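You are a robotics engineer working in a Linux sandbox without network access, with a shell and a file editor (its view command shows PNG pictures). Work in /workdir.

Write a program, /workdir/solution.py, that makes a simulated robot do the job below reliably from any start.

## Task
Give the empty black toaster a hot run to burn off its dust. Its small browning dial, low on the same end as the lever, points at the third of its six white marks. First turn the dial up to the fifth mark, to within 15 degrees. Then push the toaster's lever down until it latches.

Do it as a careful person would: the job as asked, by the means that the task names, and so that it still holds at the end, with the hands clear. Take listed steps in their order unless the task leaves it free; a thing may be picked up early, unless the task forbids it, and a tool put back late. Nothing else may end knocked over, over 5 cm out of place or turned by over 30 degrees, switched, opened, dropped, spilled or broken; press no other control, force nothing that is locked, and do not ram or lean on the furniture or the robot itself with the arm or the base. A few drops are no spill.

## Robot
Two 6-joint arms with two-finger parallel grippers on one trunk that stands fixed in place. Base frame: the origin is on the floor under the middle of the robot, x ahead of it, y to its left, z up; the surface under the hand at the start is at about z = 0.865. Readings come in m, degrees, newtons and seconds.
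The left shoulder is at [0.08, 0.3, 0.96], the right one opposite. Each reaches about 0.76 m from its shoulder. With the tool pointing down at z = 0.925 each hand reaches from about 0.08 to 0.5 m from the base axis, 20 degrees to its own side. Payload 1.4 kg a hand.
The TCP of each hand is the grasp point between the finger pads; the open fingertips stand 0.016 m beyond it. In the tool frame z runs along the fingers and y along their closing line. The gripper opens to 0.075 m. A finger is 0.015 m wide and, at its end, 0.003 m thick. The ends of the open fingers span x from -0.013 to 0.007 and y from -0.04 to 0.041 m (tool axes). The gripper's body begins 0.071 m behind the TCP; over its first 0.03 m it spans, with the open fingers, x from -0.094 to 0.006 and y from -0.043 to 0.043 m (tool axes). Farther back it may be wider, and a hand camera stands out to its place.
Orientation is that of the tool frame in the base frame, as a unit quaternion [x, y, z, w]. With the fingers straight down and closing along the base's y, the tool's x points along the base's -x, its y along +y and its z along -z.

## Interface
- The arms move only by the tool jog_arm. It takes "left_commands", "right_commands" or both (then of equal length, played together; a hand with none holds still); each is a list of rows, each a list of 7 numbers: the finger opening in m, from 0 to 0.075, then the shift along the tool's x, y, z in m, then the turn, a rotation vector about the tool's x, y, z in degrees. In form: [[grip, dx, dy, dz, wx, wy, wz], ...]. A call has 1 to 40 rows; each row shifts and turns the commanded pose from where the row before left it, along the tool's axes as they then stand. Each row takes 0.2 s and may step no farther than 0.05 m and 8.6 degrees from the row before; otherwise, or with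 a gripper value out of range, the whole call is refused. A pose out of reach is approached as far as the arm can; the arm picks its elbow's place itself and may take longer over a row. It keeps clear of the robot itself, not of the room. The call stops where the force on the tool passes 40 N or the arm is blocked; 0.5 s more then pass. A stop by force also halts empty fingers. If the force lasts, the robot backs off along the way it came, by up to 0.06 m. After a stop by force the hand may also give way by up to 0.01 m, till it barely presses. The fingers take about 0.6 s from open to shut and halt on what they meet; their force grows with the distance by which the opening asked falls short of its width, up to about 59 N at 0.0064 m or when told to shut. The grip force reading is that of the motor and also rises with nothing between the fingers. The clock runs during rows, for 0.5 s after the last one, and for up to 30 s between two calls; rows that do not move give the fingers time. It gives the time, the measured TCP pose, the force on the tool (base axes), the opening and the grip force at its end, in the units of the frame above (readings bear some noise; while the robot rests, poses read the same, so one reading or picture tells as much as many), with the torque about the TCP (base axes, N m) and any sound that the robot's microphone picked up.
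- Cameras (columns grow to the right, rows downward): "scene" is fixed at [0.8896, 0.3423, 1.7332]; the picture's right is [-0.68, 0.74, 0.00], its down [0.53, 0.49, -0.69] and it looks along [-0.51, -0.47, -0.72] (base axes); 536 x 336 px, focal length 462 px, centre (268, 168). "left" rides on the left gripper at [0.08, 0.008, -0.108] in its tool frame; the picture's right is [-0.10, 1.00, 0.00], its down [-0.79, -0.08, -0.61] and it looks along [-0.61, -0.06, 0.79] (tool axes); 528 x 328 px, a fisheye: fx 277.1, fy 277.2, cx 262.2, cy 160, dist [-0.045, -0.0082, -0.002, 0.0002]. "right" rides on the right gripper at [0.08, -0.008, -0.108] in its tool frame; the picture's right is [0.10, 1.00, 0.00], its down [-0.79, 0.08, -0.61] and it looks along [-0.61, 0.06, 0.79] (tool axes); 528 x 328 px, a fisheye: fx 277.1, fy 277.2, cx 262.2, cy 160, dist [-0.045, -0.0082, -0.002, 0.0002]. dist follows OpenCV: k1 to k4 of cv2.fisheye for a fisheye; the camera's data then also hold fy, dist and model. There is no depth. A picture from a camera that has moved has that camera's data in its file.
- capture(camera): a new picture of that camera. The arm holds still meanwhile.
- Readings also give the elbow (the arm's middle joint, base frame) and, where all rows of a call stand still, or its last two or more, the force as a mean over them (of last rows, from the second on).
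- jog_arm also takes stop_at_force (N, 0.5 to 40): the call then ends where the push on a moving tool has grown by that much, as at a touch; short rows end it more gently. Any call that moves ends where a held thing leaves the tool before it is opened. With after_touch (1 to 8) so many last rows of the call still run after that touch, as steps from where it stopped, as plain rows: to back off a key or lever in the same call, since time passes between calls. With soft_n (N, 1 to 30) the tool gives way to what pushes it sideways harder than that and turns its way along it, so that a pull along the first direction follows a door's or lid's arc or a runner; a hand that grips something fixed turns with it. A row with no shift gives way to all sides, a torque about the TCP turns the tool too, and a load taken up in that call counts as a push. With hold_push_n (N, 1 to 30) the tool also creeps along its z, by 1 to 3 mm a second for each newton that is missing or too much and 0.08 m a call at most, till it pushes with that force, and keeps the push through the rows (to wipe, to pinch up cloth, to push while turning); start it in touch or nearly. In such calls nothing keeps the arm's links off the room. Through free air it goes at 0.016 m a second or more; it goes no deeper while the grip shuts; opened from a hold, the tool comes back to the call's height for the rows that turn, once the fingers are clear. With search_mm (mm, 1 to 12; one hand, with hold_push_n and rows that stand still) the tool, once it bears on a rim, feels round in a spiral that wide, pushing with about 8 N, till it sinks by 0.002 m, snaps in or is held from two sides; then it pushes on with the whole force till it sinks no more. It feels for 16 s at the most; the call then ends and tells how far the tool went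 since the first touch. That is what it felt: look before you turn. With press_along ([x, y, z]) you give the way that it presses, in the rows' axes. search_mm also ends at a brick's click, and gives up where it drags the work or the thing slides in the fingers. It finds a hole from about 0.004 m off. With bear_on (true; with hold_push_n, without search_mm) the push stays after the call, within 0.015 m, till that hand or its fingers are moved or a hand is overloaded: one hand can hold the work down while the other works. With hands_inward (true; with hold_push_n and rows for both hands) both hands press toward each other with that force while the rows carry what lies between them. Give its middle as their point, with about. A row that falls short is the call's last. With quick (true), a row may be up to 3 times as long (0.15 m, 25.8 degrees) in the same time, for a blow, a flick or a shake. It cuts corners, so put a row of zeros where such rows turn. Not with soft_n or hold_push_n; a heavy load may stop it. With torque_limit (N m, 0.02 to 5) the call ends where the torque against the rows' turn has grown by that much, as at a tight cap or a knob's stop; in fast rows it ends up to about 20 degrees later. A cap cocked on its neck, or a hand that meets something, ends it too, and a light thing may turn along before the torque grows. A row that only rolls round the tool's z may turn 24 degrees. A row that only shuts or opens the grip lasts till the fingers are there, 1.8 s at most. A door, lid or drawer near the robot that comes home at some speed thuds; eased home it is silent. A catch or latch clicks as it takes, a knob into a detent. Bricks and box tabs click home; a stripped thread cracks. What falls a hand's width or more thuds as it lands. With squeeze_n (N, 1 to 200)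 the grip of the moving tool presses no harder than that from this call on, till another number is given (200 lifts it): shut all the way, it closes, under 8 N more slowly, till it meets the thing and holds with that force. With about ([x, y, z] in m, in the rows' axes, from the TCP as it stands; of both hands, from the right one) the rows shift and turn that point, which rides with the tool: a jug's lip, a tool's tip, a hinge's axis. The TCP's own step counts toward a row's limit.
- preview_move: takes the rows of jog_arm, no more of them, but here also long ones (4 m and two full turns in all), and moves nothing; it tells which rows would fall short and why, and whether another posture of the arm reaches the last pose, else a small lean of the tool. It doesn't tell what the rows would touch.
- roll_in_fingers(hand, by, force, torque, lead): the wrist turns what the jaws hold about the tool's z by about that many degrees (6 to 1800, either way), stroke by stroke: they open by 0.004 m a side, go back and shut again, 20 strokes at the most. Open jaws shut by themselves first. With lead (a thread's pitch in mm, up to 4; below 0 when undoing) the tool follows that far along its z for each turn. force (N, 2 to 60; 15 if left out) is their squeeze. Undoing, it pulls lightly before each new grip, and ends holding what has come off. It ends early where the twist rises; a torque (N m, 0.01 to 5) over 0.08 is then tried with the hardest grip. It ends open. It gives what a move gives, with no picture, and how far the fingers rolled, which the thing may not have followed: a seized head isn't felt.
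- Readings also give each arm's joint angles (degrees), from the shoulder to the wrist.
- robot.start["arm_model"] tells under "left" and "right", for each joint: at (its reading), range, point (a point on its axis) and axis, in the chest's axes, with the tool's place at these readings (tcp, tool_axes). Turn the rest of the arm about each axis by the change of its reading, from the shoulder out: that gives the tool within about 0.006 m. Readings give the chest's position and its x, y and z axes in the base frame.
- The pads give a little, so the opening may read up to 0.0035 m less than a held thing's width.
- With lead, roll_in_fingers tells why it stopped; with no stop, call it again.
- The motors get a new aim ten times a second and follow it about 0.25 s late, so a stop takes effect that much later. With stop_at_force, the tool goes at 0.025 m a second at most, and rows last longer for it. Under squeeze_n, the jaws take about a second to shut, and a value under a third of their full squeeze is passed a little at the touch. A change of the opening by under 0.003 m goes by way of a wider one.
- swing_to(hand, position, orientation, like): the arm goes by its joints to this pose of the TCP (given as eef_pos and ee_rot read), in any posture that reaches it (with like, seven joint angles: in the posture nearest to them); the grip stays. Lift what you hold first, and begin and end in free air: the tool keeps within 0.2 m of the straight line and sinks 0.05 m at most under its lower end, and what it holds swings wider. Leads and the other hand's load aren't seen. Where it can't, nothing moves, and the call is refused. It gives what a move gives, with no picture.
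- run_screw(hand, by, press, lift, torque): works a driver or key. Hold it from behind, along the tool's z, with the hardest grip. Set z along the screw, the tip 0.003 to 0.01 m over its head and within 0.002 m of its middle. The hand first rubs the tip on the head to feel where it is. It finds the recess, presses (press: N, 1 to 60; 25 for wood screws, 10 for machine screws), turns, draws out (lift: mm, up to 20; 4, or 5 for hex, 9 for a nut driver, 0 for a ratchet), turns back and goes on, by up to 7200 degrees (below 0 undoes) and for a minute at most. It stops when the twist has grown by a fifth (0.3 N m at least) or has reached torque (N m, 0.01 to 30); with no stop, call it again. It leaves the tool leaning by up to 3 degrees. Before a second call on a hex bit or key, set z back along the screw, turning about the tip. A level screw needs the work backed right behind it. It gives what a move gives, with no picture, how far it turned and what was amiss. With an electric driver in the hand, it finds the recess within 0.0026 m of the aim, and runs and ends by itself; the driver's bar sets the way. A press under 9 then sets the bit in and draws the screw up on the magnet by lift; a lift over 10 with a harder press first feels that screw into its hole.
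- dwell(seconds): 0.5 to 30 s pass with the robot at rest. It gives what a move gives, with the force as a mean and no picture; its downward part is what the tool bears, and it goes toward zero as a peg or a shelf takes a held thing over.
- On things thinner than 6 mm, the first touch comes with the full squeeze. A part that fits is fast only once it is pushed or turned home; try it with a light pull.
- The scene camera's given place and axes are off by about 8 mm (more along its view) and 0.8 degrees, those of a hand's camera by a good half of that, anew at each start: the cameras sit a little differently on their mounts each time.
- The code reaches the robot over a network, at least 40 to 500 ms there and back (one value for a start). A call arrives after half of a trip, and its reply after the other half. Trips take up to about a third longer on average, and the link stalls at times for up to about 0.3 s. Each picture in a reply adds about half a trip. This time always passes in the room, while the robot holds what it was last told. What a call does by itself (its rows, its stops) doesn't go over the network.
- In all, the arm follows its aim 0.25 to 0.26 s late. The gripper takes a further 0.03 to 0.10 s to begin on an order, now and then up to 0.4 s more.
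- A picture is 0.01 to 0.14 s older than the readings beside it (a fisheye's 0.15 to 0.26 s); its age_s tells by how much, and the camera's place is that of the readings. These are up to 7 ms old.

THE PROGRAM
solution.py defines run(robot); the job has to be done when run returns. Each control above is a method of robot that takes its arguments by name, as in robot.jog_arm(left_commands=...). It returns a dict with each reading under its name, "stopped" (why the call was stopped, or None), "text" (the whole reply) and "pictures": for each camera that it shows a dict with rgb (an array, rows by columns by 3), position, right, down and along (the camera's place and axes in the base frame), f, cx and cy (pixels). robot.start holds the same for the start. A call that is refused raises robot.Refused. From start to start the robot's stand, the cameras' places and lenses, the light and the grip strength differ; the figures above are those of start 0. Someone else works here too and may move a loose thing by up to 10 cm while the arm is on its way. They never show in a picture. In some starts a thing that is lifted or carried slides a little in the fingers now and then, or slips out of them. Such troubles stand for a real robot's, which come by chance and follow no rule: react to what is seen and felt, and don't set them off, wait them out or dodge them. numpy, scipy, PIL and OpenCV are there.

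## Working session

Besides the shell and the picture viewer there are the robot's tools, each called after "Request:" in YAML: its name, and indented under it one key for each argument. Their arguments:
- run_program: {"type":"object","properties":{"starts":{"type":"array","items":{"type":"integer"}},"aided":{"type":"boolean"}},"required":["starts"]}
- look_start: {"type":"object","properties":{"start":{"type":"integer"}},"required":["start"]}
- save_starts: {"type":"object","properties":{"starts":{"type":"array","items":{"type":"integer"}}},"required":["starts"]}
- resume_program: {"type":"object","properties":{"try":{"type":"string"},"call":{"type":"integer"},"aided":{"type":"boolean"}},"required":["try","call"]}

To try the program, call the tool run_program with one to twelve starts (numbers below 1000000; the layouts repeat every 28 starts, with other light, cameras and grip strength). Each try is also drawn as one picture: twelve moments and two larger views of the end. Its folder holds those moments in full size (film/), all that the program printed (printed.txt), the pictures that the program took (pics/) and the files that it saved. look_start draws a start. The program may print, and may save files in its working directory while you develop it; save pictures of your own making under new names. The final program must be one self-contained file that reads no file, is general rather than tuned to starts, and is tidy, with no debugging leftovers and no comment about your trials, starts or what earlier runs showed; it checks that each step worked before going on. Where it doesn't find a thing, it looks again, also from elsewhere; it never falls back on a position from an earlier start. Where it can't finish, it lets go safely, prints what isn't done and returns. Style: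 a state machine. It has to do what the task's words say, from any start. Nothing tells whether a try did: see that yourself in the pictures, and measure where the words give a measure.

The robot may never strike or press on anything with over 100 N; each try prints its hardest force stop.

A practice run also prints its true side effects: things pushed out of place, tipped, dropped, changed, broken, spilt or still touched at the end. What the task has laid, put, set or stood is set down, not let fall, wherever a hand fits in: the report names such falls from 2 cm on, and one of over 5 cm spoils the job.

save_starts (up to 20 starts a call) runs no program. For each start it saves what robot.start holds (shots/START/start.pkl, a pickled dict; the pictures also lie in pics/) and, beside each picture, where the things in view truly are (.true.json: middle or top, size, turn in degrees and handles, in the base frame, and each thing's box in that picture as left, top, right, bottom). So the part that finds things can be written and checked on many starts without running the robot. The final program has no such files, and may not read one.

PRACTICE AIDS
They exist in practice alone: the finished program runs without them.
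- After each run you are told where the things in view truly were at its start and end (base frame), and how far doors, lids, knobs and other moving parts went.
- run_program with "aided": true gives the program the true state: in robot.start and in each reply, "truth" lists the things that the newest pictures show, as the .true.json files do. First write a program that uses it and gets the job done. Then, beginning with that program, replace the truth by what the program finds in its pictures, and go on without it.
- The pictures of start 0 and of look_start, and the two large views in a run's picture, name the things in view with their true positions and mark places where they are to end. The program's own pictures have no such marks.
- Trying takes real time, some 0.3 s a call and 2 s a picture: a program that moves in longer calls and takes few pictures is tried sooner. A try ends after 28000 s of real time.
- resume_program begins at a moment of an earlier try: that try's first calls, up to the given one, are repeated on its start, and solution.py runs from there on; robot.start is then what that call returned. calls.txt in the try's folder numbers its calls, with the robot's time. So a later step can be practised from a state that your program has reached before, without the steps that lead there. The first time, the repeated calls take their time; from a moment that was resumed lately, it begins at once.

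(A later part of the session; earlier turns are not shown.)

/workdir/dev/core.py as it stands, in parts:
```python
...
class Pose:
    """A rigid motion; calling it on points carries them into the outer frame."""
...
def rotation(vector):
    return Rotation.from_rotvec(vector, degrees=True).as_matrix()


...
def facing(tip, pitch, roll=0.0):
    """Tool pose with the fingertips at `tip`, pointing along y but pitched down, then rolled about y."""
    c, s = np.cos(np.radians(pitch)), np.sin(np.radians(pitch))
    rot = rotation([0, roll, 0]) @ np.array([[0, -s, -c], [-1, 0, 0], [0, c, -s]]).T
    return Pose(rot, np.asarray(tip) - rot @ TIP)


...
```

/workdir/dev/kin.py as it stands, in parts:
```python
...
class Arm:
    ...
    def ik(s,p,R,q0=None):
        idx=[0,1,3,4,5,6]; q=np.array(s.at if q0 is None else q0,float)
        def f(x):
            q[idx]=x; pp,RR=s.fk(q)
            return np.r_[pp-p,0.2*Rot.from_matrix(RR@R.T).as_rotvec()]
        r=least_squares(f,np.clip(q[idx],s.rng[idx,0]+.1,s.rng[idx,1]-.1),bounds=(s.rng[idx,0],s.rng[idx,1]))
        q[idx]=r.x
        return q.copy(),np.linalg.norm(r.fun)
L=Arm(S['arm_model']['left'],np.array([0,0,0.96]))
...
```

Request:
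run_program:
  starts: [0]
  aided: true

```text
start 0: the program ran to its end; ended at 121 s after 101 calls; force stops 0; side effects: none; picture: runs/007_start0/film.png
truly, at the start (base frame, m): toaster browning dial middle [0.549, -0.04, 0.903], turned to 100.0 degrees (shut 0.0, open 250.0); toaster lever middle [0.642, -0.104, 0.991], slid to -0.0 (shut 0.0, open 0.076); toaster middle [0.662, -0.128, 0.96], turned -140.0 degrees; slice of bread middle [0.644, -0.51, 0.894]; measuring jug middle [0.655, 0.49, 0.937], turned -130.0 degrees; toaster cancel button middle [0.597, -0.004, 0.903], slid to -0.0 (shut 0.0, open 0.002); wooden board middle [0.735, -0.53, 0.876], turned -2.0 degrees; rice beaker middle [0.815, 0.4, 0.92], turned -90.0 degrees; teaspoon middle [0.75, 0.58, 0.872], turned -85.0 degrees; mug middle [0.62, 0.665, 0.912], turned -150.0 degrees
truly, at the end (base frame, m): toaster browning dial middle [0.565, -0.047, 0.903], turned to 200.0 degrees (shut 0.0, open 250.0); toaster lever middle [0.656, -0.114, 0.916], slid to 0.0754 (shut 0.0, open 0.076); toaster cancel button middle [0.614, -0.013, 0.903], slid to -0.0 (shut 0.0, open 0.002); toaster middle [0.676, -0.139, 0.96], turned -142.0 degrees; slice of bread middle [0.644, -0.51, 0.894]; dial middle [0.85, -0.155, 0.913], turned to 0.0 degrees (shut 0.0, open 355.0); spray bottle trigger middle [0.899, 0.133, 1.09], turned to -0.0 degrees (shut 0.0, open 20.0); wooden board middle [0.735, -0.53, 0.876], turned -2.0 degrees; kitchen timer middle [0.85, -0.155, 0.882], turned -70.0 degrees; spray bottle middle [0.935, 0.125, 1.0], turned -12.0 degrees
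truly, parts that move: toaster browning dial turns from 0 (shut) to 250 (open) degrees: 100 at the start, 100 to 201.6 on the way, 200 at the end; toaster lever slides from 0 (shut) to 76 (open) mm: -0 at the start, -0 to 76 on the way, 75.4 at the end; toaster cancel button slides from 0 (shut) to 2 (open) mm: -0 at the start, -0 to -0 on the way, -0 at the end; dial turns from 0 (shut) to 355 (open) degrees: 0 at the start, 0 to 0 on the way, 0 at the end; spray bottle trigger turns from 0 (shut) to 20 (open) degrees: -0 at the start, -0 to -0 on the way, -0 at the end
 0.076] ([0.662, -0.128, 0.96], -140.0)
  jog t=105.8 n=3 F [-6.6, 5.6, 8.5] gap 0.0 11.8 elbow 96.9  
      true browning dial 200.1      true lever 0.076      true [0.662, -0.128, 0.96] -140.0
look 42 True tip-dial [-27.  -20.3  54.4] tip-lever [  3.   -5.3 -72.6] pitch 24.6 roll -1.1 yaw -0.3 jump [ 0.2 -0.1  0.9] [ 0.  -0.1  0.2] angle 198.6 [200.1, 0.076] ([0.662, -0.128, 0.96], -140.0)
  jog t=107.8 n=3 F [-15.3, 11.2, 12.5] gap 0.0 11.9 elbow 97.0  
      true browning dial 200.1      true lever 0.076      true [0.662, -0.128, 0.96] -140.0
look 43 True tip-dial [-26.9 -20.3  54.1] tip-lever [  3.1  -5.3 -72.9] pitch 24.0 roll -1.1 yaw 0.6 jump [ 0.2 -0.3  0.9] [ 0.2 -0.1 -0. ] angle 198.0 [200.1, 0.076] ([0.662, -0.128, 0.96], -140.0)
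  jog t=109.8 n=3 F [-16.8, 13.6, 13.5] gap 0.0 12.4 elbow 96.7  
      true browning dial 200.1      true lever 0.076      true [0.668, -0.132, 0.96] -140.0
look 44 True tip-dial [-27.1 -20.5  54.3] tip-lever [  2.9  -5.5 -72.7] pitch 22.5 roll -0.3 yaw 0.2 jump [ 2.6 -6.8  0.7] [-0.1  0.   0.7] angle 198.9 [200.1, 0.076] ([0.668, -0.132, 0.96], -140.0)
  jog t=111.8 n=3 F [-18.1, 13.9, 11.9] gap 0.0 12.3 elbow 94.3  
      true browning dial 200.0      true lever 0.076      true [0.675, -0.139, 0.96] -142.0
look 45 True tip-dial [-26.9 -20.6  54.2] tip-lever [  3.1  -5.6 -72.8] pitch 21.7 roll 0.8 yaw -1.2 jump [  5.2 -10.    0.6] [0.2 0.  1.3] angle 198.3 [200.0, 0.076] ([0.675, -0.139, 0.96], -142.0)
  jog t=114.2 n=5 F [-7.7, 5.3, 2.7] gap 0.0 12.3 elbow 90.7  
      true browning dial 200.0      true lever 0.076      true [0.675, -0.139, 0.96] -142.0
look 46 True tip-dial [-27.1 -20.6  54.3] tip-lever [  2.9  -5.6 -72.7] pitch 25.5 roll 1.2 yaw -2.6 jump [ 0.5  0.3 -2.6] [-0.4 -0.  -0. ] angle 198.6 [200.0, 0.076] ([0.675, -0.139, 0.96], -142.0)
  jog t=116.2 n=3 F [3.2, -2.1, 1.0] gap 0.0 12.3 elbow 108.4  
      true browning dial 200.0      true lever 0.0754      true [0.676, -0.139, 0.96] -142.0
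  jog t=118.6 n=2 F [-0.5, -0.6, -0.9] gap 0.0748 0.1 elbow 108.4  
      true browning dial 200.0      true lever 0.0754      true [0.676, -0.139, 0.96] -142.0
  jog t=120.3 n=3 F [-1.1, 0.3, -2.5] gap 0.0748 0.1 elbow 89.4  
      true browning dial 200.0      true lever 0.0754      true [0.676, -0.139, 0.96] -142.0
look 47 True tip-dial [ -22.2 -108.7   76.8] tip-lever [  7.8 -93.7 -50.2] pitch 39.4 roll -0.0 yaw 0.2 jump [ 4.  -2.7 -2.4] [ 0.4 -0.2 -0.1] angle 198.5 [200.0, 0.0754] ([0.676, -0.139, 0.96], -142.0)
```

```bash
cd /workdir; grep -v "^      true" runs/007_start0/printed.txt | cut -c1-260
```

```text
== calibrate
  jog t=2.0 n=5 F [-5.1, -0.7, -2.6] gap 0.075 0.1 elbow 67.6  
== locate
== view
  jog t=7.1 n=14 F [2.5, -0.8, -0.2] gap 0.075 0.0 elbow 110.9  
look 1 True tip-dial [ -14.9 -178.2   72.7] tip-lever [  15.1 -163.2  -54.3] pitch 41.6 roll -0.8 yaw -0.2 jump [ 3.7  6.6 -4. ] [-2.4 -0.2 -0.4] angle 100.1 [100.0, -0.0] ([0.662, -0.128, 0.96], -140.0)
  jog t=9.3 n=4 F [-2.9, 2.4, -0.3] gap 0.075 0.1 elbow 111.7  
look 2 True tip-dial [ -8.2 -95.2  40.5] tip-lever [ 21.8 -80.2 -86.5] pitch 34.7 roll 9.7 yaw 0.7 jump [-1.9  3.6  0.2] [-0.4  0.2 -0.3] angle 98.9 [100.0, -0.0] ([0.662, -0.128, 0.96], -140.0)
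== plan
== grip
  jog t=11.5 n=4 F [-3.0, 4.0, 0.5] gap 0.044 0.1 elbow 108.7  
look 3 True tip-dial [ -3.8 -37.9   0.6] tip-lever [  26.2  -22.9 -126.4] pitch 33.0 roll 26.7 yaw 0.1 jump [-1.2  2.2  1. ] [0.1 0.2 0.1] angle 98.9 [100.0, -0.0] ([0.662, -0.128, 0.96], -140.0)
  jog t=13.5 n=3 F [-3.3, 3.6, 0.0] gap 0.044 0.1 elbow 103.8  
look 4 True tip-dial [ -3.8 -16.4   0.8] tip-lever [  26.2   -1.4 -126.2] pitch 31.7 roll 26.8 yaw -0.2 jump [-0.5  0.8  0.5] [ 0.2 -0.   0. ] angle 100.0 [100.0, -0.0] ([0.662, -0.128, 0.96], -140.0)
  jog t=15.5 n=3 F [-3.0, 3.9, 0.2] gap 0.044 0.1 elbow 99.1  
look 5 True tip-dial [-2.1 -5.4 -3.3] tip-lever [  27.9    9.6 -130.3] pitch 33.2 roll 26.1 yaw -0.1 jump [-0.1  0.1  0.6] [-0.   0.1 -0.1] angle 98.4 [100.0, -0.0] ([0.662, -0.128, 0.96], -140.0)
  jog t=18.8 n=2 F [-2.2, 2.9, 0.2] gap 0.0231 17.0 elbow 98.9  
look 6 True tip-dial [-2.3 -5.5 -5.1] tip-lever [  27.7    9.5 -132.1] pitch 33.2 roll 25.6 yaw -0.2 jump [-0.1 -0.2 -0.6] [ 0.2 -0.1 -0.2] angle 101.4 [100.2, -0.0] ([0.662, -0.128, 0.96], -140.0)
== turn
  jog t=22.2 n=10 F [-2.3, 1.5, 2.3] gap 0.0231 16.7 elbow 105.4  
look 7 True tip-dial [-4.8 -3.7 -4.6] tip-lever [  25.2   11.3 -131.6] pitch 34.4 roll 59.7 yaw -0.9 jump [ 0.8  4.2 -1. ] [1.  0.8 0.6] angle None [133.8, -0.0] ([0.662, -0.128, 0.96], -140.0)
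  jog t=24.6 n=2 F [-1.3, 1.7, 2.5] gap 0.044 0.1 elbow 105.4  
look 8 True tip-dial [-3.4 -3.6 -1.6] tip-lever [  26.6   11.4 -128.6] pitch 34.3 roll 59.3 yaw 0.2 jump [ 0.6 -1.6  2. ] [-1.2 -0.5 -0.2] angle 132.5 [134.0, -0.0] ([0.662, -0.128, 0.96], -140.0)
  jog t=26.8 n=4 F [2.4, -3.4, -2.1] gap 0.044 0.0 elbow 116.5  
look 9 True tip-dial [ -0.8 -41.5  -9.6] tip-lever [  29.2  -26.5 -136.6] pitch 34.4 roll 59.4 yaw 1.2 jump [ 0.6 -0.1 -2. ] [-0.3  0.  -0.1] angle 132.5 [134.0, -0.0] ([0.662, -0.128, 0.96], -140.0)
== plan
== grip
  jog t=29.6 n=7 F [-0.8, 0.1, -2.8] gap 0.044 0.0 elbow 110.8  
look 10 True tip-dial [ -1.5 -44.2  -2.9] tip-lever [  28.5  -29.2 -129.9] pitch 32.9 roll 26.3 yaw 0.3 jump [ 1.1 -2.6 -0.6] [ 0.  -0.2 -0.2] angle 132.9 [134.0, -0.0] ([0.662, -0.128, 0.96], -140.0)
  jog t=31.9 n=4 F [-4.3, 2.6, 0.3] gap 0.044 0.1 elbow 103.8  
look 11 True tip-dial [ -6.8 -18.9  10.9] tip-lever [  23.2   -3.9 -116.1] pitch 31.6 roll 26.3 yaw -0.8 jump [-2.3  0.   0.9] [ 0.2 -0.1  0.4] angle 133.6 [134.0, -0.0] ([0.662, -0.128, 0.96], -140.0)
  jog t=33.6 n=2 F [-1.2, 2.1, 1.6] gap 0.044 0.1 elbow 103.4  
look 12 True tip-dial [ -2.2 -19.6  -3.5] tip-lever [  27.8   -4.6 -130.5] pitch 33.0 roll 25.5 yaw 0.0 jump [-0.4  0.4  0.6] [ 0.2 -0.   0. ] angle 133.1 [134.0, -0.0] ([0.662, -0.128, 0.96], -140.0)
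  jog t=35.7 n=3 F [-3.9, 3.7, 0.0] gap 0.044 0.1 elbow 99.9  
look 13 True tip-dial [-2.5 -7.  -4.1] tip-lever [  27.5    8.  -131.1] pitch 32.8 roll 25.3 yaw 0.6 jump [-0.5 -0.5  0.6] [-0.4 -0.3 -0.4] angle 132.5 [134.0, -0.0] ([0.662, -0.128, 0.96], -140.0)
  jog t=39.0 n=2 F [-4.5, 3.1, -0.5] gap 0.0231 14.8 elbow 99.8  
look 14 True tip-dial [-2.  -6.2 -6.7] tip-lever [  28.     8.8 -133.7] pitch 32.4 roll 26.2 yaw -0.7 jump [ 0.6  1.  -1.4] [1.1 0.7 0.6] angle None [134.0, -0.0] ([0.662, -0.128, 0.96], -140.0)
== turn
  jog t=42.4 n=10 F [-2.4, 1.6, 3.5] gap 0.0229 14.5 elbow 106.3 ['heard: click'] {'heard': 'click'}
look 15 True tip-dial [-5.7 -5.3 -5.2] tip-lever [  24.3    9.7 -132.2] pitch 33.7 roll 60.0 yaw -0.6 jump [-0.2  3.  -0.4] [ 0.5  0.7 -0.3] angle None [166.9, -0.0] ([0.662, -0.128, 0.96], -140.0)
  jog t=44.4 n=2 F [-0.9, 0.5, 2.5] gap 0.044 0.0 elbow 106.4  
look 16 True tip-dial [-4.2 -4.7 -1.6] tip-lever [  25.8   10.3 -128.6] pitch 33.6 roll 59.6 yaw 0.4 jump [ 0.8 -1.2  2.2] [-1.3 -0.7  0. ] angle 166.1 [167.0, -0.0] ([0.662, -0.128, 0.96], -140.0)
  jog t=46.6 n=4 F [2.1, -2.3, -2.1] gap 0.044 0.1 elbow 117.5  
look 17 True tip-dial [ -1.7 -43.6  -9.6] tip-lever [  28.3  -28.6 -136.6] pitch 33.9 roll 59.5 yaw 1.6 jump [ 1.   0.1 -2.1] [-0.2  0.1 -0.1] angle 165.5 [167.0, -0.0] ([0.662, -0.128, 0.96], -140.0)
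== plan
== grip
  jog t=49.4 n=7 F [-0.4, -0.7, -2.7] gap 0.044 0.1 elbow 111.4  
look 18 True tip-dial [ -2.1 -44.5  -3.3] tip-lever [  27.9  -29.5 -130.3] pitch 32.4 roll 26.4 yaw 0.2 jump [ 0.9 -2.3 -0.3] [ 0.1 -0.3 -0.2] angle 166.3 [167.0, -0.0] ([0.662, -0.128, 0.96], -140.0)
  jog t=51.6 n=4 F [-3.9, 2.4, -0.4] gap 0.044 0.1 elbow 103.4  
look 19 True tip-dial [ -5.7 -19.7  11.1] tip-lever [  24.3   -4.7 -115.9] pitch 32.0 roll 26.0 yaw -0.6 jump [-3.1 -1.1  1.4] [-0.  -0.   0.3] angle 166.2 [167.0, -0.0] ([0.662, -0.128, 0.96], -140.0)
  jog t=53.4 n=2 F [-2.3, 2.2, 1.4] gap 0.044 0.0 elbow 103.4  
look 20 True tip-dial [ -2.4 -19.4  -4.8] tip-lever [  27.6   -4.4 -131.8] pitch 33.1 roll 25.5 yaw -0.1 jump [ 0.3  1.1 -0. ] [ 0.3 -0.2  0. ] angle 165.1 [167.0, -0.0] ([0.662, -0.128, 0.96], -140.0)
  jog t=55.5 n=3 F [-3.6, 3.2, 1.1] gap 0.044 0.1 elbow 99.8  
look 21 True tip-dial [-2.2 -5.1 -2.8] tip-lever [  27.8    9.9 -129.8] pitch 32.4 roll 25.9 yaw 0.0 jump [-0.3  0.3  0.2] [ 0.   0.  -0.1] angle 166.8 [167.0, -0.0] ([0.662, -0.128, 0.96], -140.0)
  jog t=58.7 n=2 F [-2.9, 3.1, 0.4] gap 0.0231 16.1 elbow 99.8  
look 22 True tip-dial [-1.5 -5.9 -3. ] tip-lever [  28.5    9.1 -130. ] pitch 32.2 roll 25.9 yaw 0.5 jump [ 0.1 -1.   0. ] [-0.1 -0.  -0.5] angle 166.5 [166.9, -0.0] ([0.662, -0.128, 0.96], -140.0)
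== turn
  jog t=62.1 n=10 F [-3.4, 1.6, 2.7] gap 0.0231 15.8 elbow 106.1 ['heard: click'] {'heard': 'click'}
look 23 True tip-dial [-3.4 -4.1 -4.1] tip-lever [  26.6   10.9 -131.1] pitch 33.5 roll 61.3 yaw -0.6 jump [ 0.5  3.9 -1.8] [1.3 1.3 0.5] angle None [201.6, -0.0] ([0.662, -0.128, 0.96], -140.0)
  jog t=64.2 n=2 F [-1.4, -0.8, 1.2] gap 0.044 0.0 elbow 106.2  
look 24 True tip-dial [-1.6 -3.2 -1.1] tip-lever [  28.4   11.8 -128.1] pitch 33.5 roll 60.6 yaw 0.5 jump [ 0.9 -1.   2.5] [-1.5 -0.9  0. ] angle 199.1 [200.0, -0.0] ([0.662, -0.128, 0.96], -140.0)
  jog t=66.4 n=4 F [1.8, -2.9, -3.0] gap 0.044 0.0 elbow 117.6  
look 25 True tip-dial [ -1.3 -43.4  -8.1] tip-lever [  28.7  -28.4 -135.1] pitch 33.8 roll 60.6 yaw 1.7 jump [ 0.7 -0.3 -1.8] [-0.2  0.1 -0.1] angle 198.4 [200.4, -0.0] ([0.662, -0.128, 0.96], -140.0)
== plan
== lever
  jog t=70.4 n=13 F [1.3, -0.5, -2.0] gap 0.044 0.0 elbow 118.1  
look 26 True tip-dial [-16.8 -87.2  38.3] tip-lever [ 13.2 -72.2 -88.7] pitch 23.8 roll -0.2 yaw 0.2 jump [ 2.2 -2.3 -1.8] [ 0.1 -0.5  0. ] angle 199.4 [200.4, -0.0] ([0.662, -0.128, 0.96], -140.0)
  jog t=74.6 n=2 F [0.7, 0.4, -2.9] gap 0.0 12.3 elbow 117.9  
  jog t=76.7 n=5 F [0.2, -0.3, -2.7] gap 0.0 12.3 elbow 96.7  
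look 27 True tip-dial [-29.8 -67.6 142.7] tip-lever [  0.2 -52.6  15.7] pitch 24.3 roll -0.4 yaw 0.1 jump [ 0.6 -2.4  2.1] [-0.5 -0.1  0.1] angle None [200.4, -0.0] ([0.662, -0.128, 0.96], -140.0)
  jog t=78.8 n=3 F [-4.7, 2.5, -2.8] gap 0.0 12.5 elbow 80.9  
look 28 True tip-dial [-35.1 -19.2 163.5] tip-lever [-5.1 -4.2 36.5] pitch 23.0 roll 1.2 yaw -0.6 jump [-2.4 -1.7  1.9] [0.1 0.2 0.4] angle None [200.4, -0.0] ([0.662, -0.128, 0.96], -140.0)
  jog t=80.4 n=1 F [-0.9, 1.2, 1.2] gap 0.0 12.2 elbow 80.9  
look 29 True tip-dial [-32.2 -15.8 152.3] tip-lever [-2.2 -0.8 25.3] pitch 24.3 roll 0.3 yaw -0.9 jump [ 0.3  0.3 -0.3] [-0.4 -0.1  0.8] angle None [200.4, -0.0] ([0.662, -0.128, 0.96], -140.0)
  jog t=82.4 n=3 F [-0.9, -0.1, 1.2] gap 0.0 12.1 elbow 82.1  
look 30 True tip-dial [-28.3 -13.7 143.5] tip-lever [ 1.7  1.3 16.5] pitch 24.2 roll -0.5 yaw -0.3 jump [0.1 0.4 0.3] [ 0.1 -0.1  0.1] angle None [200.4, -0.0] ([0.662, -0.128, 0.96], -140.0)
  jog t=84.4 n=3 F [1.2, 0.0, 2.5] gap 0.0 11.9 elbow 84.5  
look 31 True tip-dial [-28.3 -13.5 133. ] tip-lever [1.7 1.5 6. ] pitch 23.8 roll -0.3 yaw -0.1 jump [ 0.3  0.3 -0.4] [ 0.1  0.2 -0.1] angle None [200.4, -0.0] ([0.662, -0.128, 0.96], -140.0)
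  jog t=86.5 n=3 F [-0.2, -0.8, 2.7] gap 0.0 12.5 elbow 86.0  
look 32 True tip-dial [-30.1 -10.8 131.1] tip-lever [-0.1  4.2  4.1] pitch 22.4 roll 0.5 yaw 0.5 jump [-0.7  0.5  0.1] [ 0.2 -0.  -0.4] angle None [200.3, 0.0008] ([0.662, -0.128, 0.96], -140.0)
  jog t=88.5 n=3 F [1.0, 0.6, 2.2] gap 0.0 12.1 elbow 86.7  
look 33 True tip-dial [-28.9 -12.8 125.6] tip-lever [ 1.1  2.2 -1.4] pitch 23.0 roll 0.4 yaw 0.6 jump [ 1.5  0.5 -0.1] [ 0. -0.  0.] angle None [200.3, 0.0062] ([0.662, -0.128, 0.96], -140.0)
  jog t=90.4 n=2 F [-0.8, -0.1, 1.9] gap 0.0 12.9 elbow 87.4  
look 34 True tip-dial [-29.3 -14.6 117.4] tip-lever [ 0.7  0.4 -9.6] pitch 23.5 roll 0.2 yaw 0.5 jump [-0.5 -0.1  0. ] [ 0.4 -0.  -0.2] angle None [200.2, 0.014] ([0.662, -0.128, 0.96], -140.0)
  jog t=92.2 n=2 F [-1.0, 0.0, 3.1] gap 0.0 12.6 elbow 88.4  
look 35 True tip-dial [-31.1 -14.9 109.2] tip-lever [ -1.1   0.1 -17.8] pitch 23.5 roll 0.4 yaw -0.4 jump [-0.6 -0.5 -0.7] [ 0.2 -0.   0.4] angle None [200.2, 0.0215] ([0.662, -0.128, 0.96], -140.0)
  jog t=94.1 n=2 F [0.0, 0.2, 3.3] gap 0.0 12.0 elbow 89.2  
look 36 True tip-dial [-30.9 -14.7 102.2] tip-lever [ -0.9   0.3 -24.8] pitch 23.4 roll 0.3 yaw -0.0 jump [ 0.3  0.4 -0.6] [ 0.1  0.1 -0.2] angle None [200.2, 0.0279] ([0.662, -0.128, 0.96], -140.0)
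  jog t=95.9 n=2 F [-0.2, 0.5, 4.4] gap 0.0 13.0 elbow 90.4  
look 37 True tip-dial [-31.7 -14.2  94.7] tip-lever [ -1.7   0.8 -32.3] pitch 23.3 roll 0.1 yaw 0.5 jump [-1.5  0.2  0.2] [-0.  -0.  -0.5] angle None [200.2, 0.0354] ([0.662, -0.128, 0.96], -140.0)
  jog t=97.9 n=3 F [0.2, 0.6, 3.3] gap 0.0 12.3 elbow 91.2  
look 38 True tip-dial [-32.1 -13.8  88.2] tip-lever [ -2.1   1.2 -38.8] pitch 23.4 roll 0.1 yaw 0.7 jump [-1.4 -0.2  0. ] [ 0.2  0.  -0.4] angle None [200.1, 0.0418] ([0.662, -0.128, 0.96], -140.0)
  jog t=99.9 n=3 F [1.2, 0.1, 4.6] gap 0.0 12.0 elbow 92.7  
look 39 True tip-dial [-31.  -14.   80.9] tip-lever [ -1.    1.  -46.1] pitch 23.6 roll 0.2 yaw 0.8 jump [-0.9  0.4  0.7] [ 0.1 -0.2 -0.8] angle None [200.1, 0.0495] ([0.662, -0.128, 0.96], -140.0)
  jog t=102.0 n=3 F [0.9, 0.2, 3.7] gap 0.0 12.2 elbow 94.7  
look 40 True tip-dial [-30.  -15.8  72.8] tip-lever [  0.   -0.8 -54.2] pitch 23.6 roll -0.2 yaw 0.2 jump [ 0.1 -0.2 -0. ] [0.  0.1 0.1] angle None [200.1, 0.0578] ([0.662, -0.128, 0.96], -140.0)
  jog t=103.8 n=2 F [-2.9, 1.8, 3.8] gap 0.0 13.1 elbow 96.0  
look 41 True tip-dial [-27.1 -20.5  54.5] tip-lever [  2.9  -5.5 -72.5] pitch 25.7 roll -0.7 yaw -1.1 jump [ 1.8 -0.1  0.2] [-0.3  0.1  1. ] angle 199.2 [200.1, 0.076] ([0.662, -0.128, 0.96], -140.0)
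  jog t=105.8 n=3 F [-6.6, 5.6, 8.5] gap 0.0 11.8 elbow 96.9  
look 42 True tip-dial [-27.  -20.3  54.4] tip-lever [  3.   -5.3 -72.6] pitch 24.6 roll -1.1 yaw -0.3 jump [ 0.2 -0.1  0.9] [ 0.  -0.1  0.2] angle 198.6 [200.1, 0.076] ([0.662, -0.128, 0.96], -140.0)
  jog t=107.8 n=3 F [-15.3, 11.2, 12.5] gap 0.0 11.9 elbow 97.0  
look 43 True tip-dial [-26.9 -20.3  54.1] tip-lever [  3.1  -5.3 -72.9] pitch 24.0 roll -1.1 yaw 0.6 jump [ 0.2 -0.3  0.9] [ 0.2 -0.1 -0. ] angle 198.0 [200.1, 0.076] ([0.662, -0.128, 0.96], -140.0)
  jog t=109.8 n=3 F [-16.8, 13.6, 13.5] gap 0.0 12.4 elbow 96.7  
look 44 True tip-dial [-27.1 -20.5  54.3] tip-lever [  2.9  -5.5 -72.7] pitch 22.5 roll -0.3 yaw 0.2 jump [ 2.6 -6.8  0.7] [-0.1  0.   0.7] angle 198.9 [200.1, 0.076] ([0.668, -0.132, 0.96], -140.0)
  jog t=111.8 n=3 F [-18.1, 13.9, 11.9] gap 0.0 12.3 elbow 94.3  
look 45 True tip-dial [-26.9 -20.6  54.2] tip-lever [  3.1  -5.6 -72.8] pitch 21.7 roll 0.8 yaw -1.2 jump [  5.2 -10.    0.6] [0.2 0.  1.3] angle 198.3 [200.0, 0.076] ([0.675, -0.139, 0.96], -142.0)
  jog t=114.2 n=5 F [-7.7, 5.3, 2.7] gap 0.0 12.3 elbow 90.7  
look 46 True tip-dial [-27.1 -20.6  54.3] tip-lever [  2.9  -5.6 -72.7] pitch 25.5 roll 1.2 yaw -2.6 jump [ 0.5  0.3 -2.6] [-0.4 -0.  -0. ] angle 198.6 [200.0, 0.076] ([0.675, -0.139, 0.96], -142.0)
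  jog t=116.2 n=3 F [3.2, -2.1, 1.0] gap 0.0 12.3 elbow 108.4  
  jog t=118.6 n=2 F [-0.5, -0.6, -0.9] gap 0.0748 0.1 elbow 108.4  
  jog t=120.3 n=3 F [-1.1, 0.3, -2.5] gap 0.0748 0.1 elbow 89.4  
look 47 True tip-dial [ -22.2 -108.7   76.8] tip-lever [  7.8 -93.7 -50.2] pitch 39.4 roll -0.0 yaw 0.2 jump [ 4.  -2.7 -2.4] [ 0.4 -0.2 -0.1] angle 198.5 [200.0, 0.0754] ([0.676, -0.139, 0.96], -142.0)
```

View /workdir/runs/007_start0/film.png

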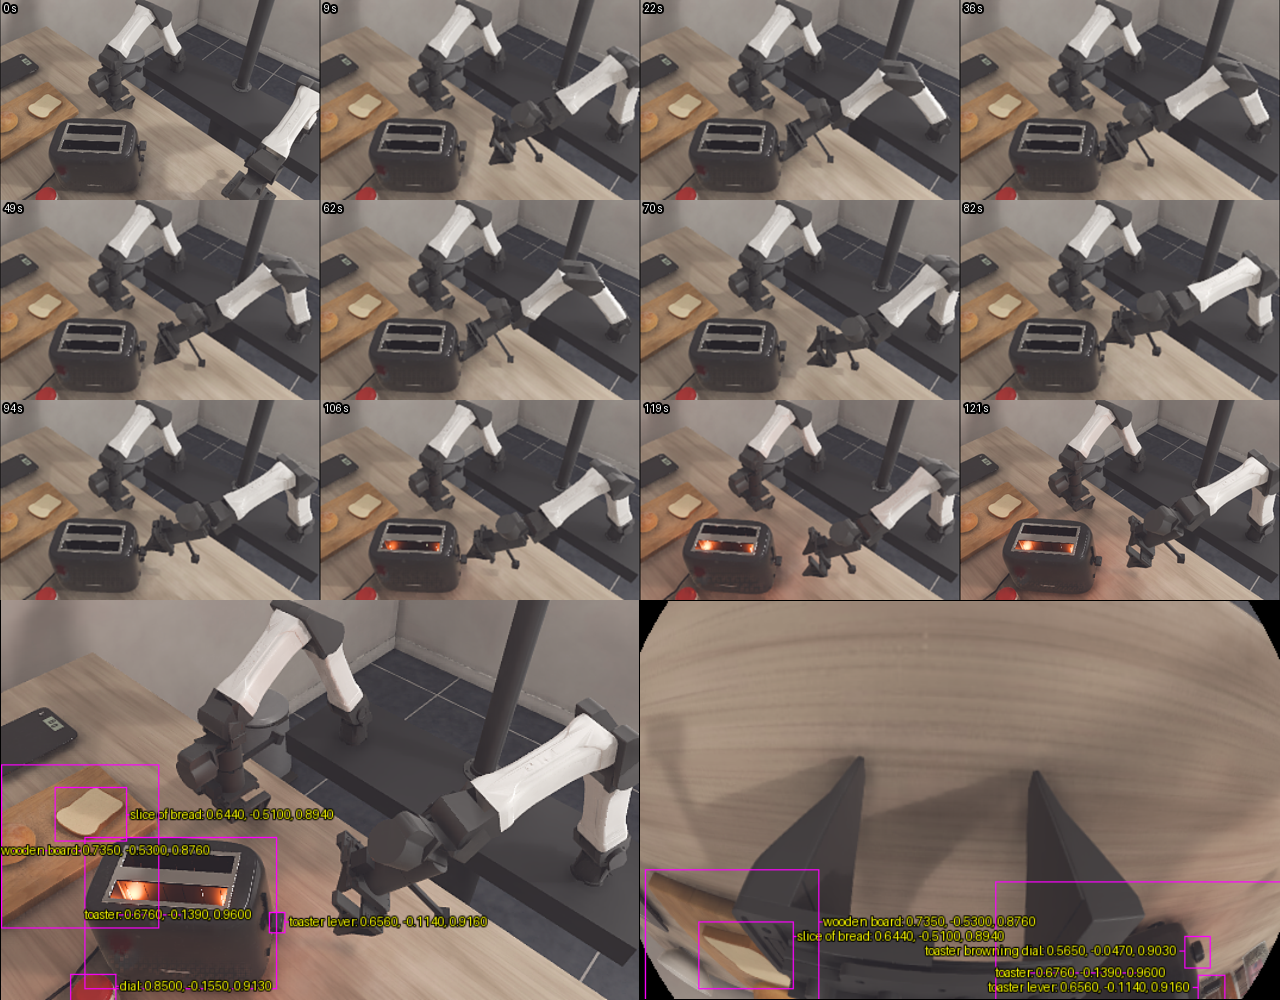

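```bash
cd /workdir; cat > dev/show.py <<'E'
import sys,pickle,cv2,numpy as np
sys.path.insert(0,'/workdir/dev')
run=sys.argv[1]; ids=[int(a) for a in sys.argv[2:]]
ims=[]
for i in ids:
    d=pickle.load(open(f'{run}/look{i:03d}.pkl','rb'))
    im=d['data']['rgb'][::-1,::-1,::-1].copy()
    im=np.uint8(255*(im/255.)**0.6)
    cv2.putText(im,str(i),(5,20),0,0.7,(0,255,255),2); ims.append(im)
while len(ims)%3: ims.append(0*ims[0])
cv2.imwrite('/workdir/dev/v.png',np.vstack([np.hstack(ims[i:i+3]) for i in range(0,len(ims),3)]))
E
python dev/show.py runs/007_start0 2 26 27 29 31 36 40 41 47; ls runs/007_start0/pics | grep scene
```

```text
000_scene.json
000_scene.png
003_scene.json
003_scene.png
119_scene.json
119_scene.png
```

View /workdir/dev/v.png

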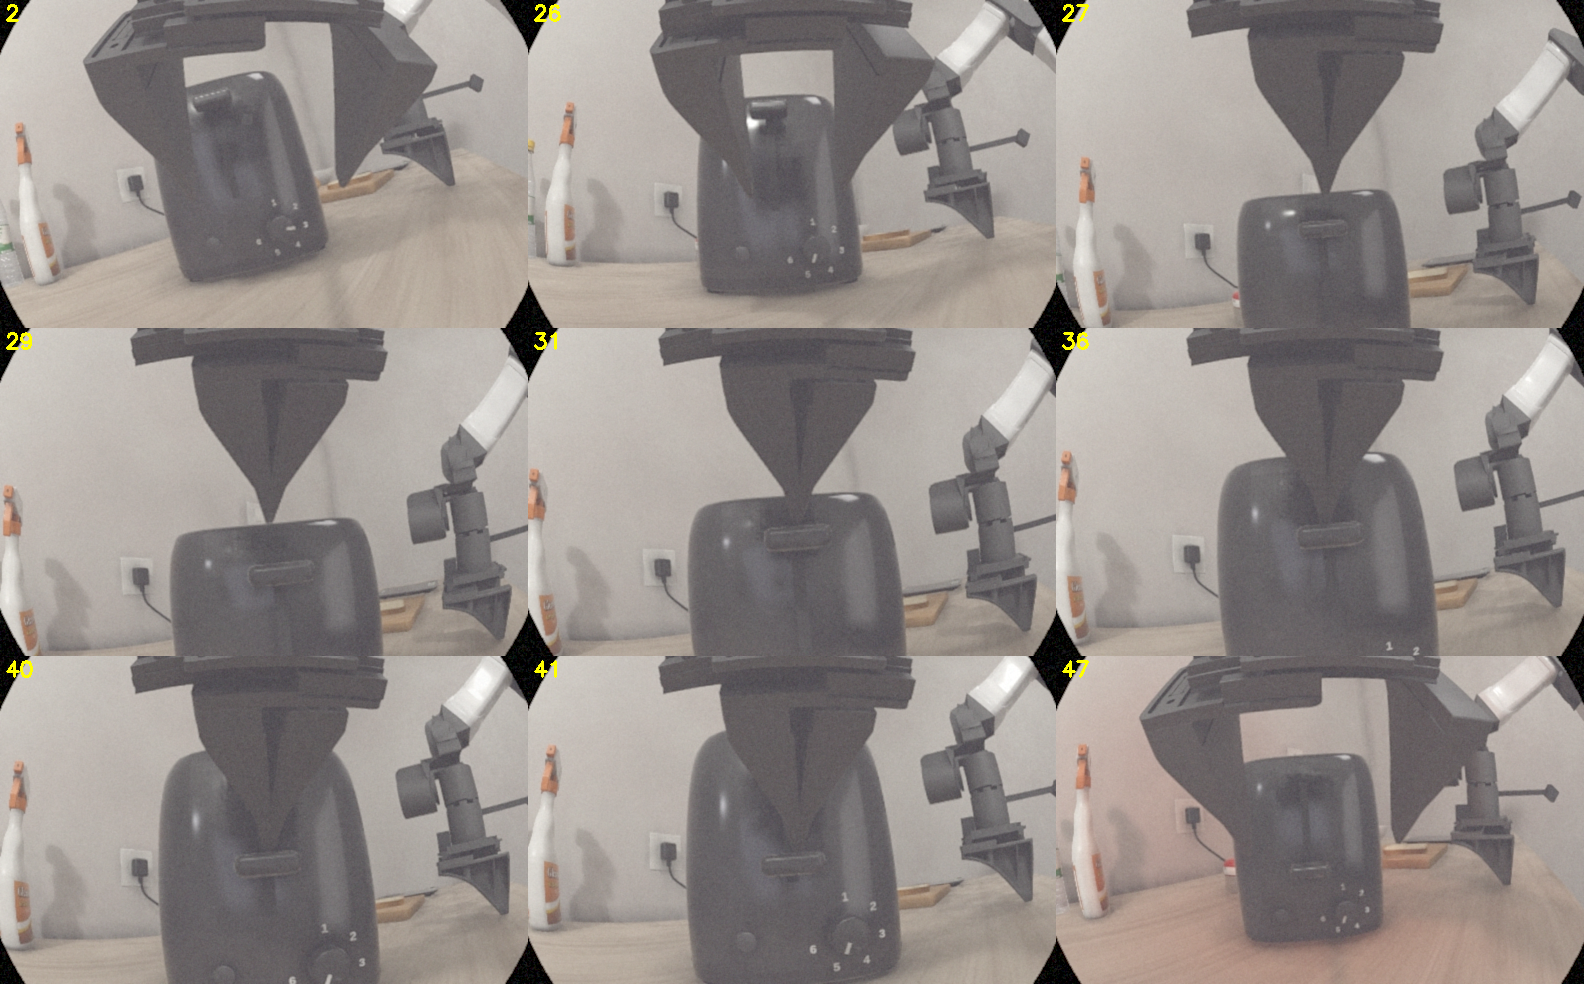

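```bash
cd /workdir; python - <<'E'
import cv2,numpy as np
a=cv2.imread('runs/007_start0/pics/003_scene.png'); b=cv2.imread('runs/007_start0/pics/119_scene.png')
cv2.imwrite('dev/v2.png',cv2.resize(np.hstack([a,b]),None,fx=1.5,fy=1.5))
E
cd dev; python - <<'E'
from kin import *
import core as C
for c in ([0.662,-0.128],[0.712,-0.178],[0.712,-0.128],[0.78,-0.25],[0.81,-0.178],[0.712,-0.278],[0.76,-0.22],[0.6,-0.05],[0.56,-0.128]):
    T=C.Pose(C.rotation([0,0,-140]),[*c,0.865]); out=[]
    for g in (C.facing([0.015,-0.32,0.12],38),C.facing([0.02,-0.23,0.075],35,10),C.facing(C.DIAL,33,26),C.facing(C.DIAL,33,60),C.facing(C.LEVER_TOP+[0,0,0.025],24),C.facing(C.LEVER_TOP-[0,0,0.08],24),C.facing(C.LEVER_TOP+[0,0,0.025],10)):
        P=T@g; q,e=L.ik(P.pos,P.rot); out.append('%4.0f/%3.0f/%3.0f(%2.0f)'%(q[3],q[4],q[5],e*1000))
    print(c,*out)
E
```

```text
[0.662, -0.128]  113/ 19/ 66( 0)  110/ -0/ 78( 0)   96/-12/ 93( 0)  105/-38/113( 0)   77/ 13/ 68( 0)   95/ -9/ 68( 0)   96/-17/ 65( 0)
[0.712, -0.178]   98/ 19/ 69( 0)   90/  5/ 80( 0)   69/  0/ 94( 0)   80/-26/113( 0)   45/ 25/ 70( 0)   70/  0/ 70( 0)   74/-10/ 68( 0)
[0.712, -0.128]  101/ 21/ 64( 0)   97/  4/ 75( 0)   82/ -6/ 90( 0)   93/-33/109( 0)   57/ 21/ 66( 0)   78/ -2/ 66( 0)   81/-12/ 63( 0)
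[0.78, -0.25]   67/ 27/ 73( 0)   45/ 23/ 82( 0)   14/ 19/ 94(28)   14/  5/112(13)   14/ 24/ 75(47)   14/ 20/ 74(23)   14/ 13/ 72(15)
[0.81, -0.178]   66/ 30/ 66( 0)   52/ 22/ 76( 0)   14/ 23/ 89(14)   37/ -5/107( 0)   14/ 26/ 68(42)   14/ 22/ 67(18)   14/ 15/ 64(11)
[0.712, -0.278]   84/ 20/ 78( 0)   67/ 13/ 88( 0)   14/ 26/100( 6)   34/ -2/120( 0)   14/ 32/ 79(20)   35/ 15/ 78( 0)   46/  2/ 77( 0)
[0.76, -0.22]   79/ 24/ 71( 0)   65/ 15/ 81( 0)   14/ 26/ 94( 3)   45/ -9/113( 0)   14/ 31/ 73(25)   16/ 25/ 72( 0)   38/  6/ 69( 0)
[0.6, -0.05]  126/ 27/ 57( 0)  130/ -1/ 72( 0)  123/-21/ 90( 0)  132/-51/112( 0)  102/  9/ 62( 0)  119/-15/ 62( 0)  119/-20/ 58( 0)
[0.56, -0.128]  131/ 21/ 72( 0)  130/ -4/ 86( 0)  118/-19/101( 0)  123/-45/124( 0)  103/  6/ 74( 0)  120/-18/ 74( 0)  120/-22/ 72( 0)
```

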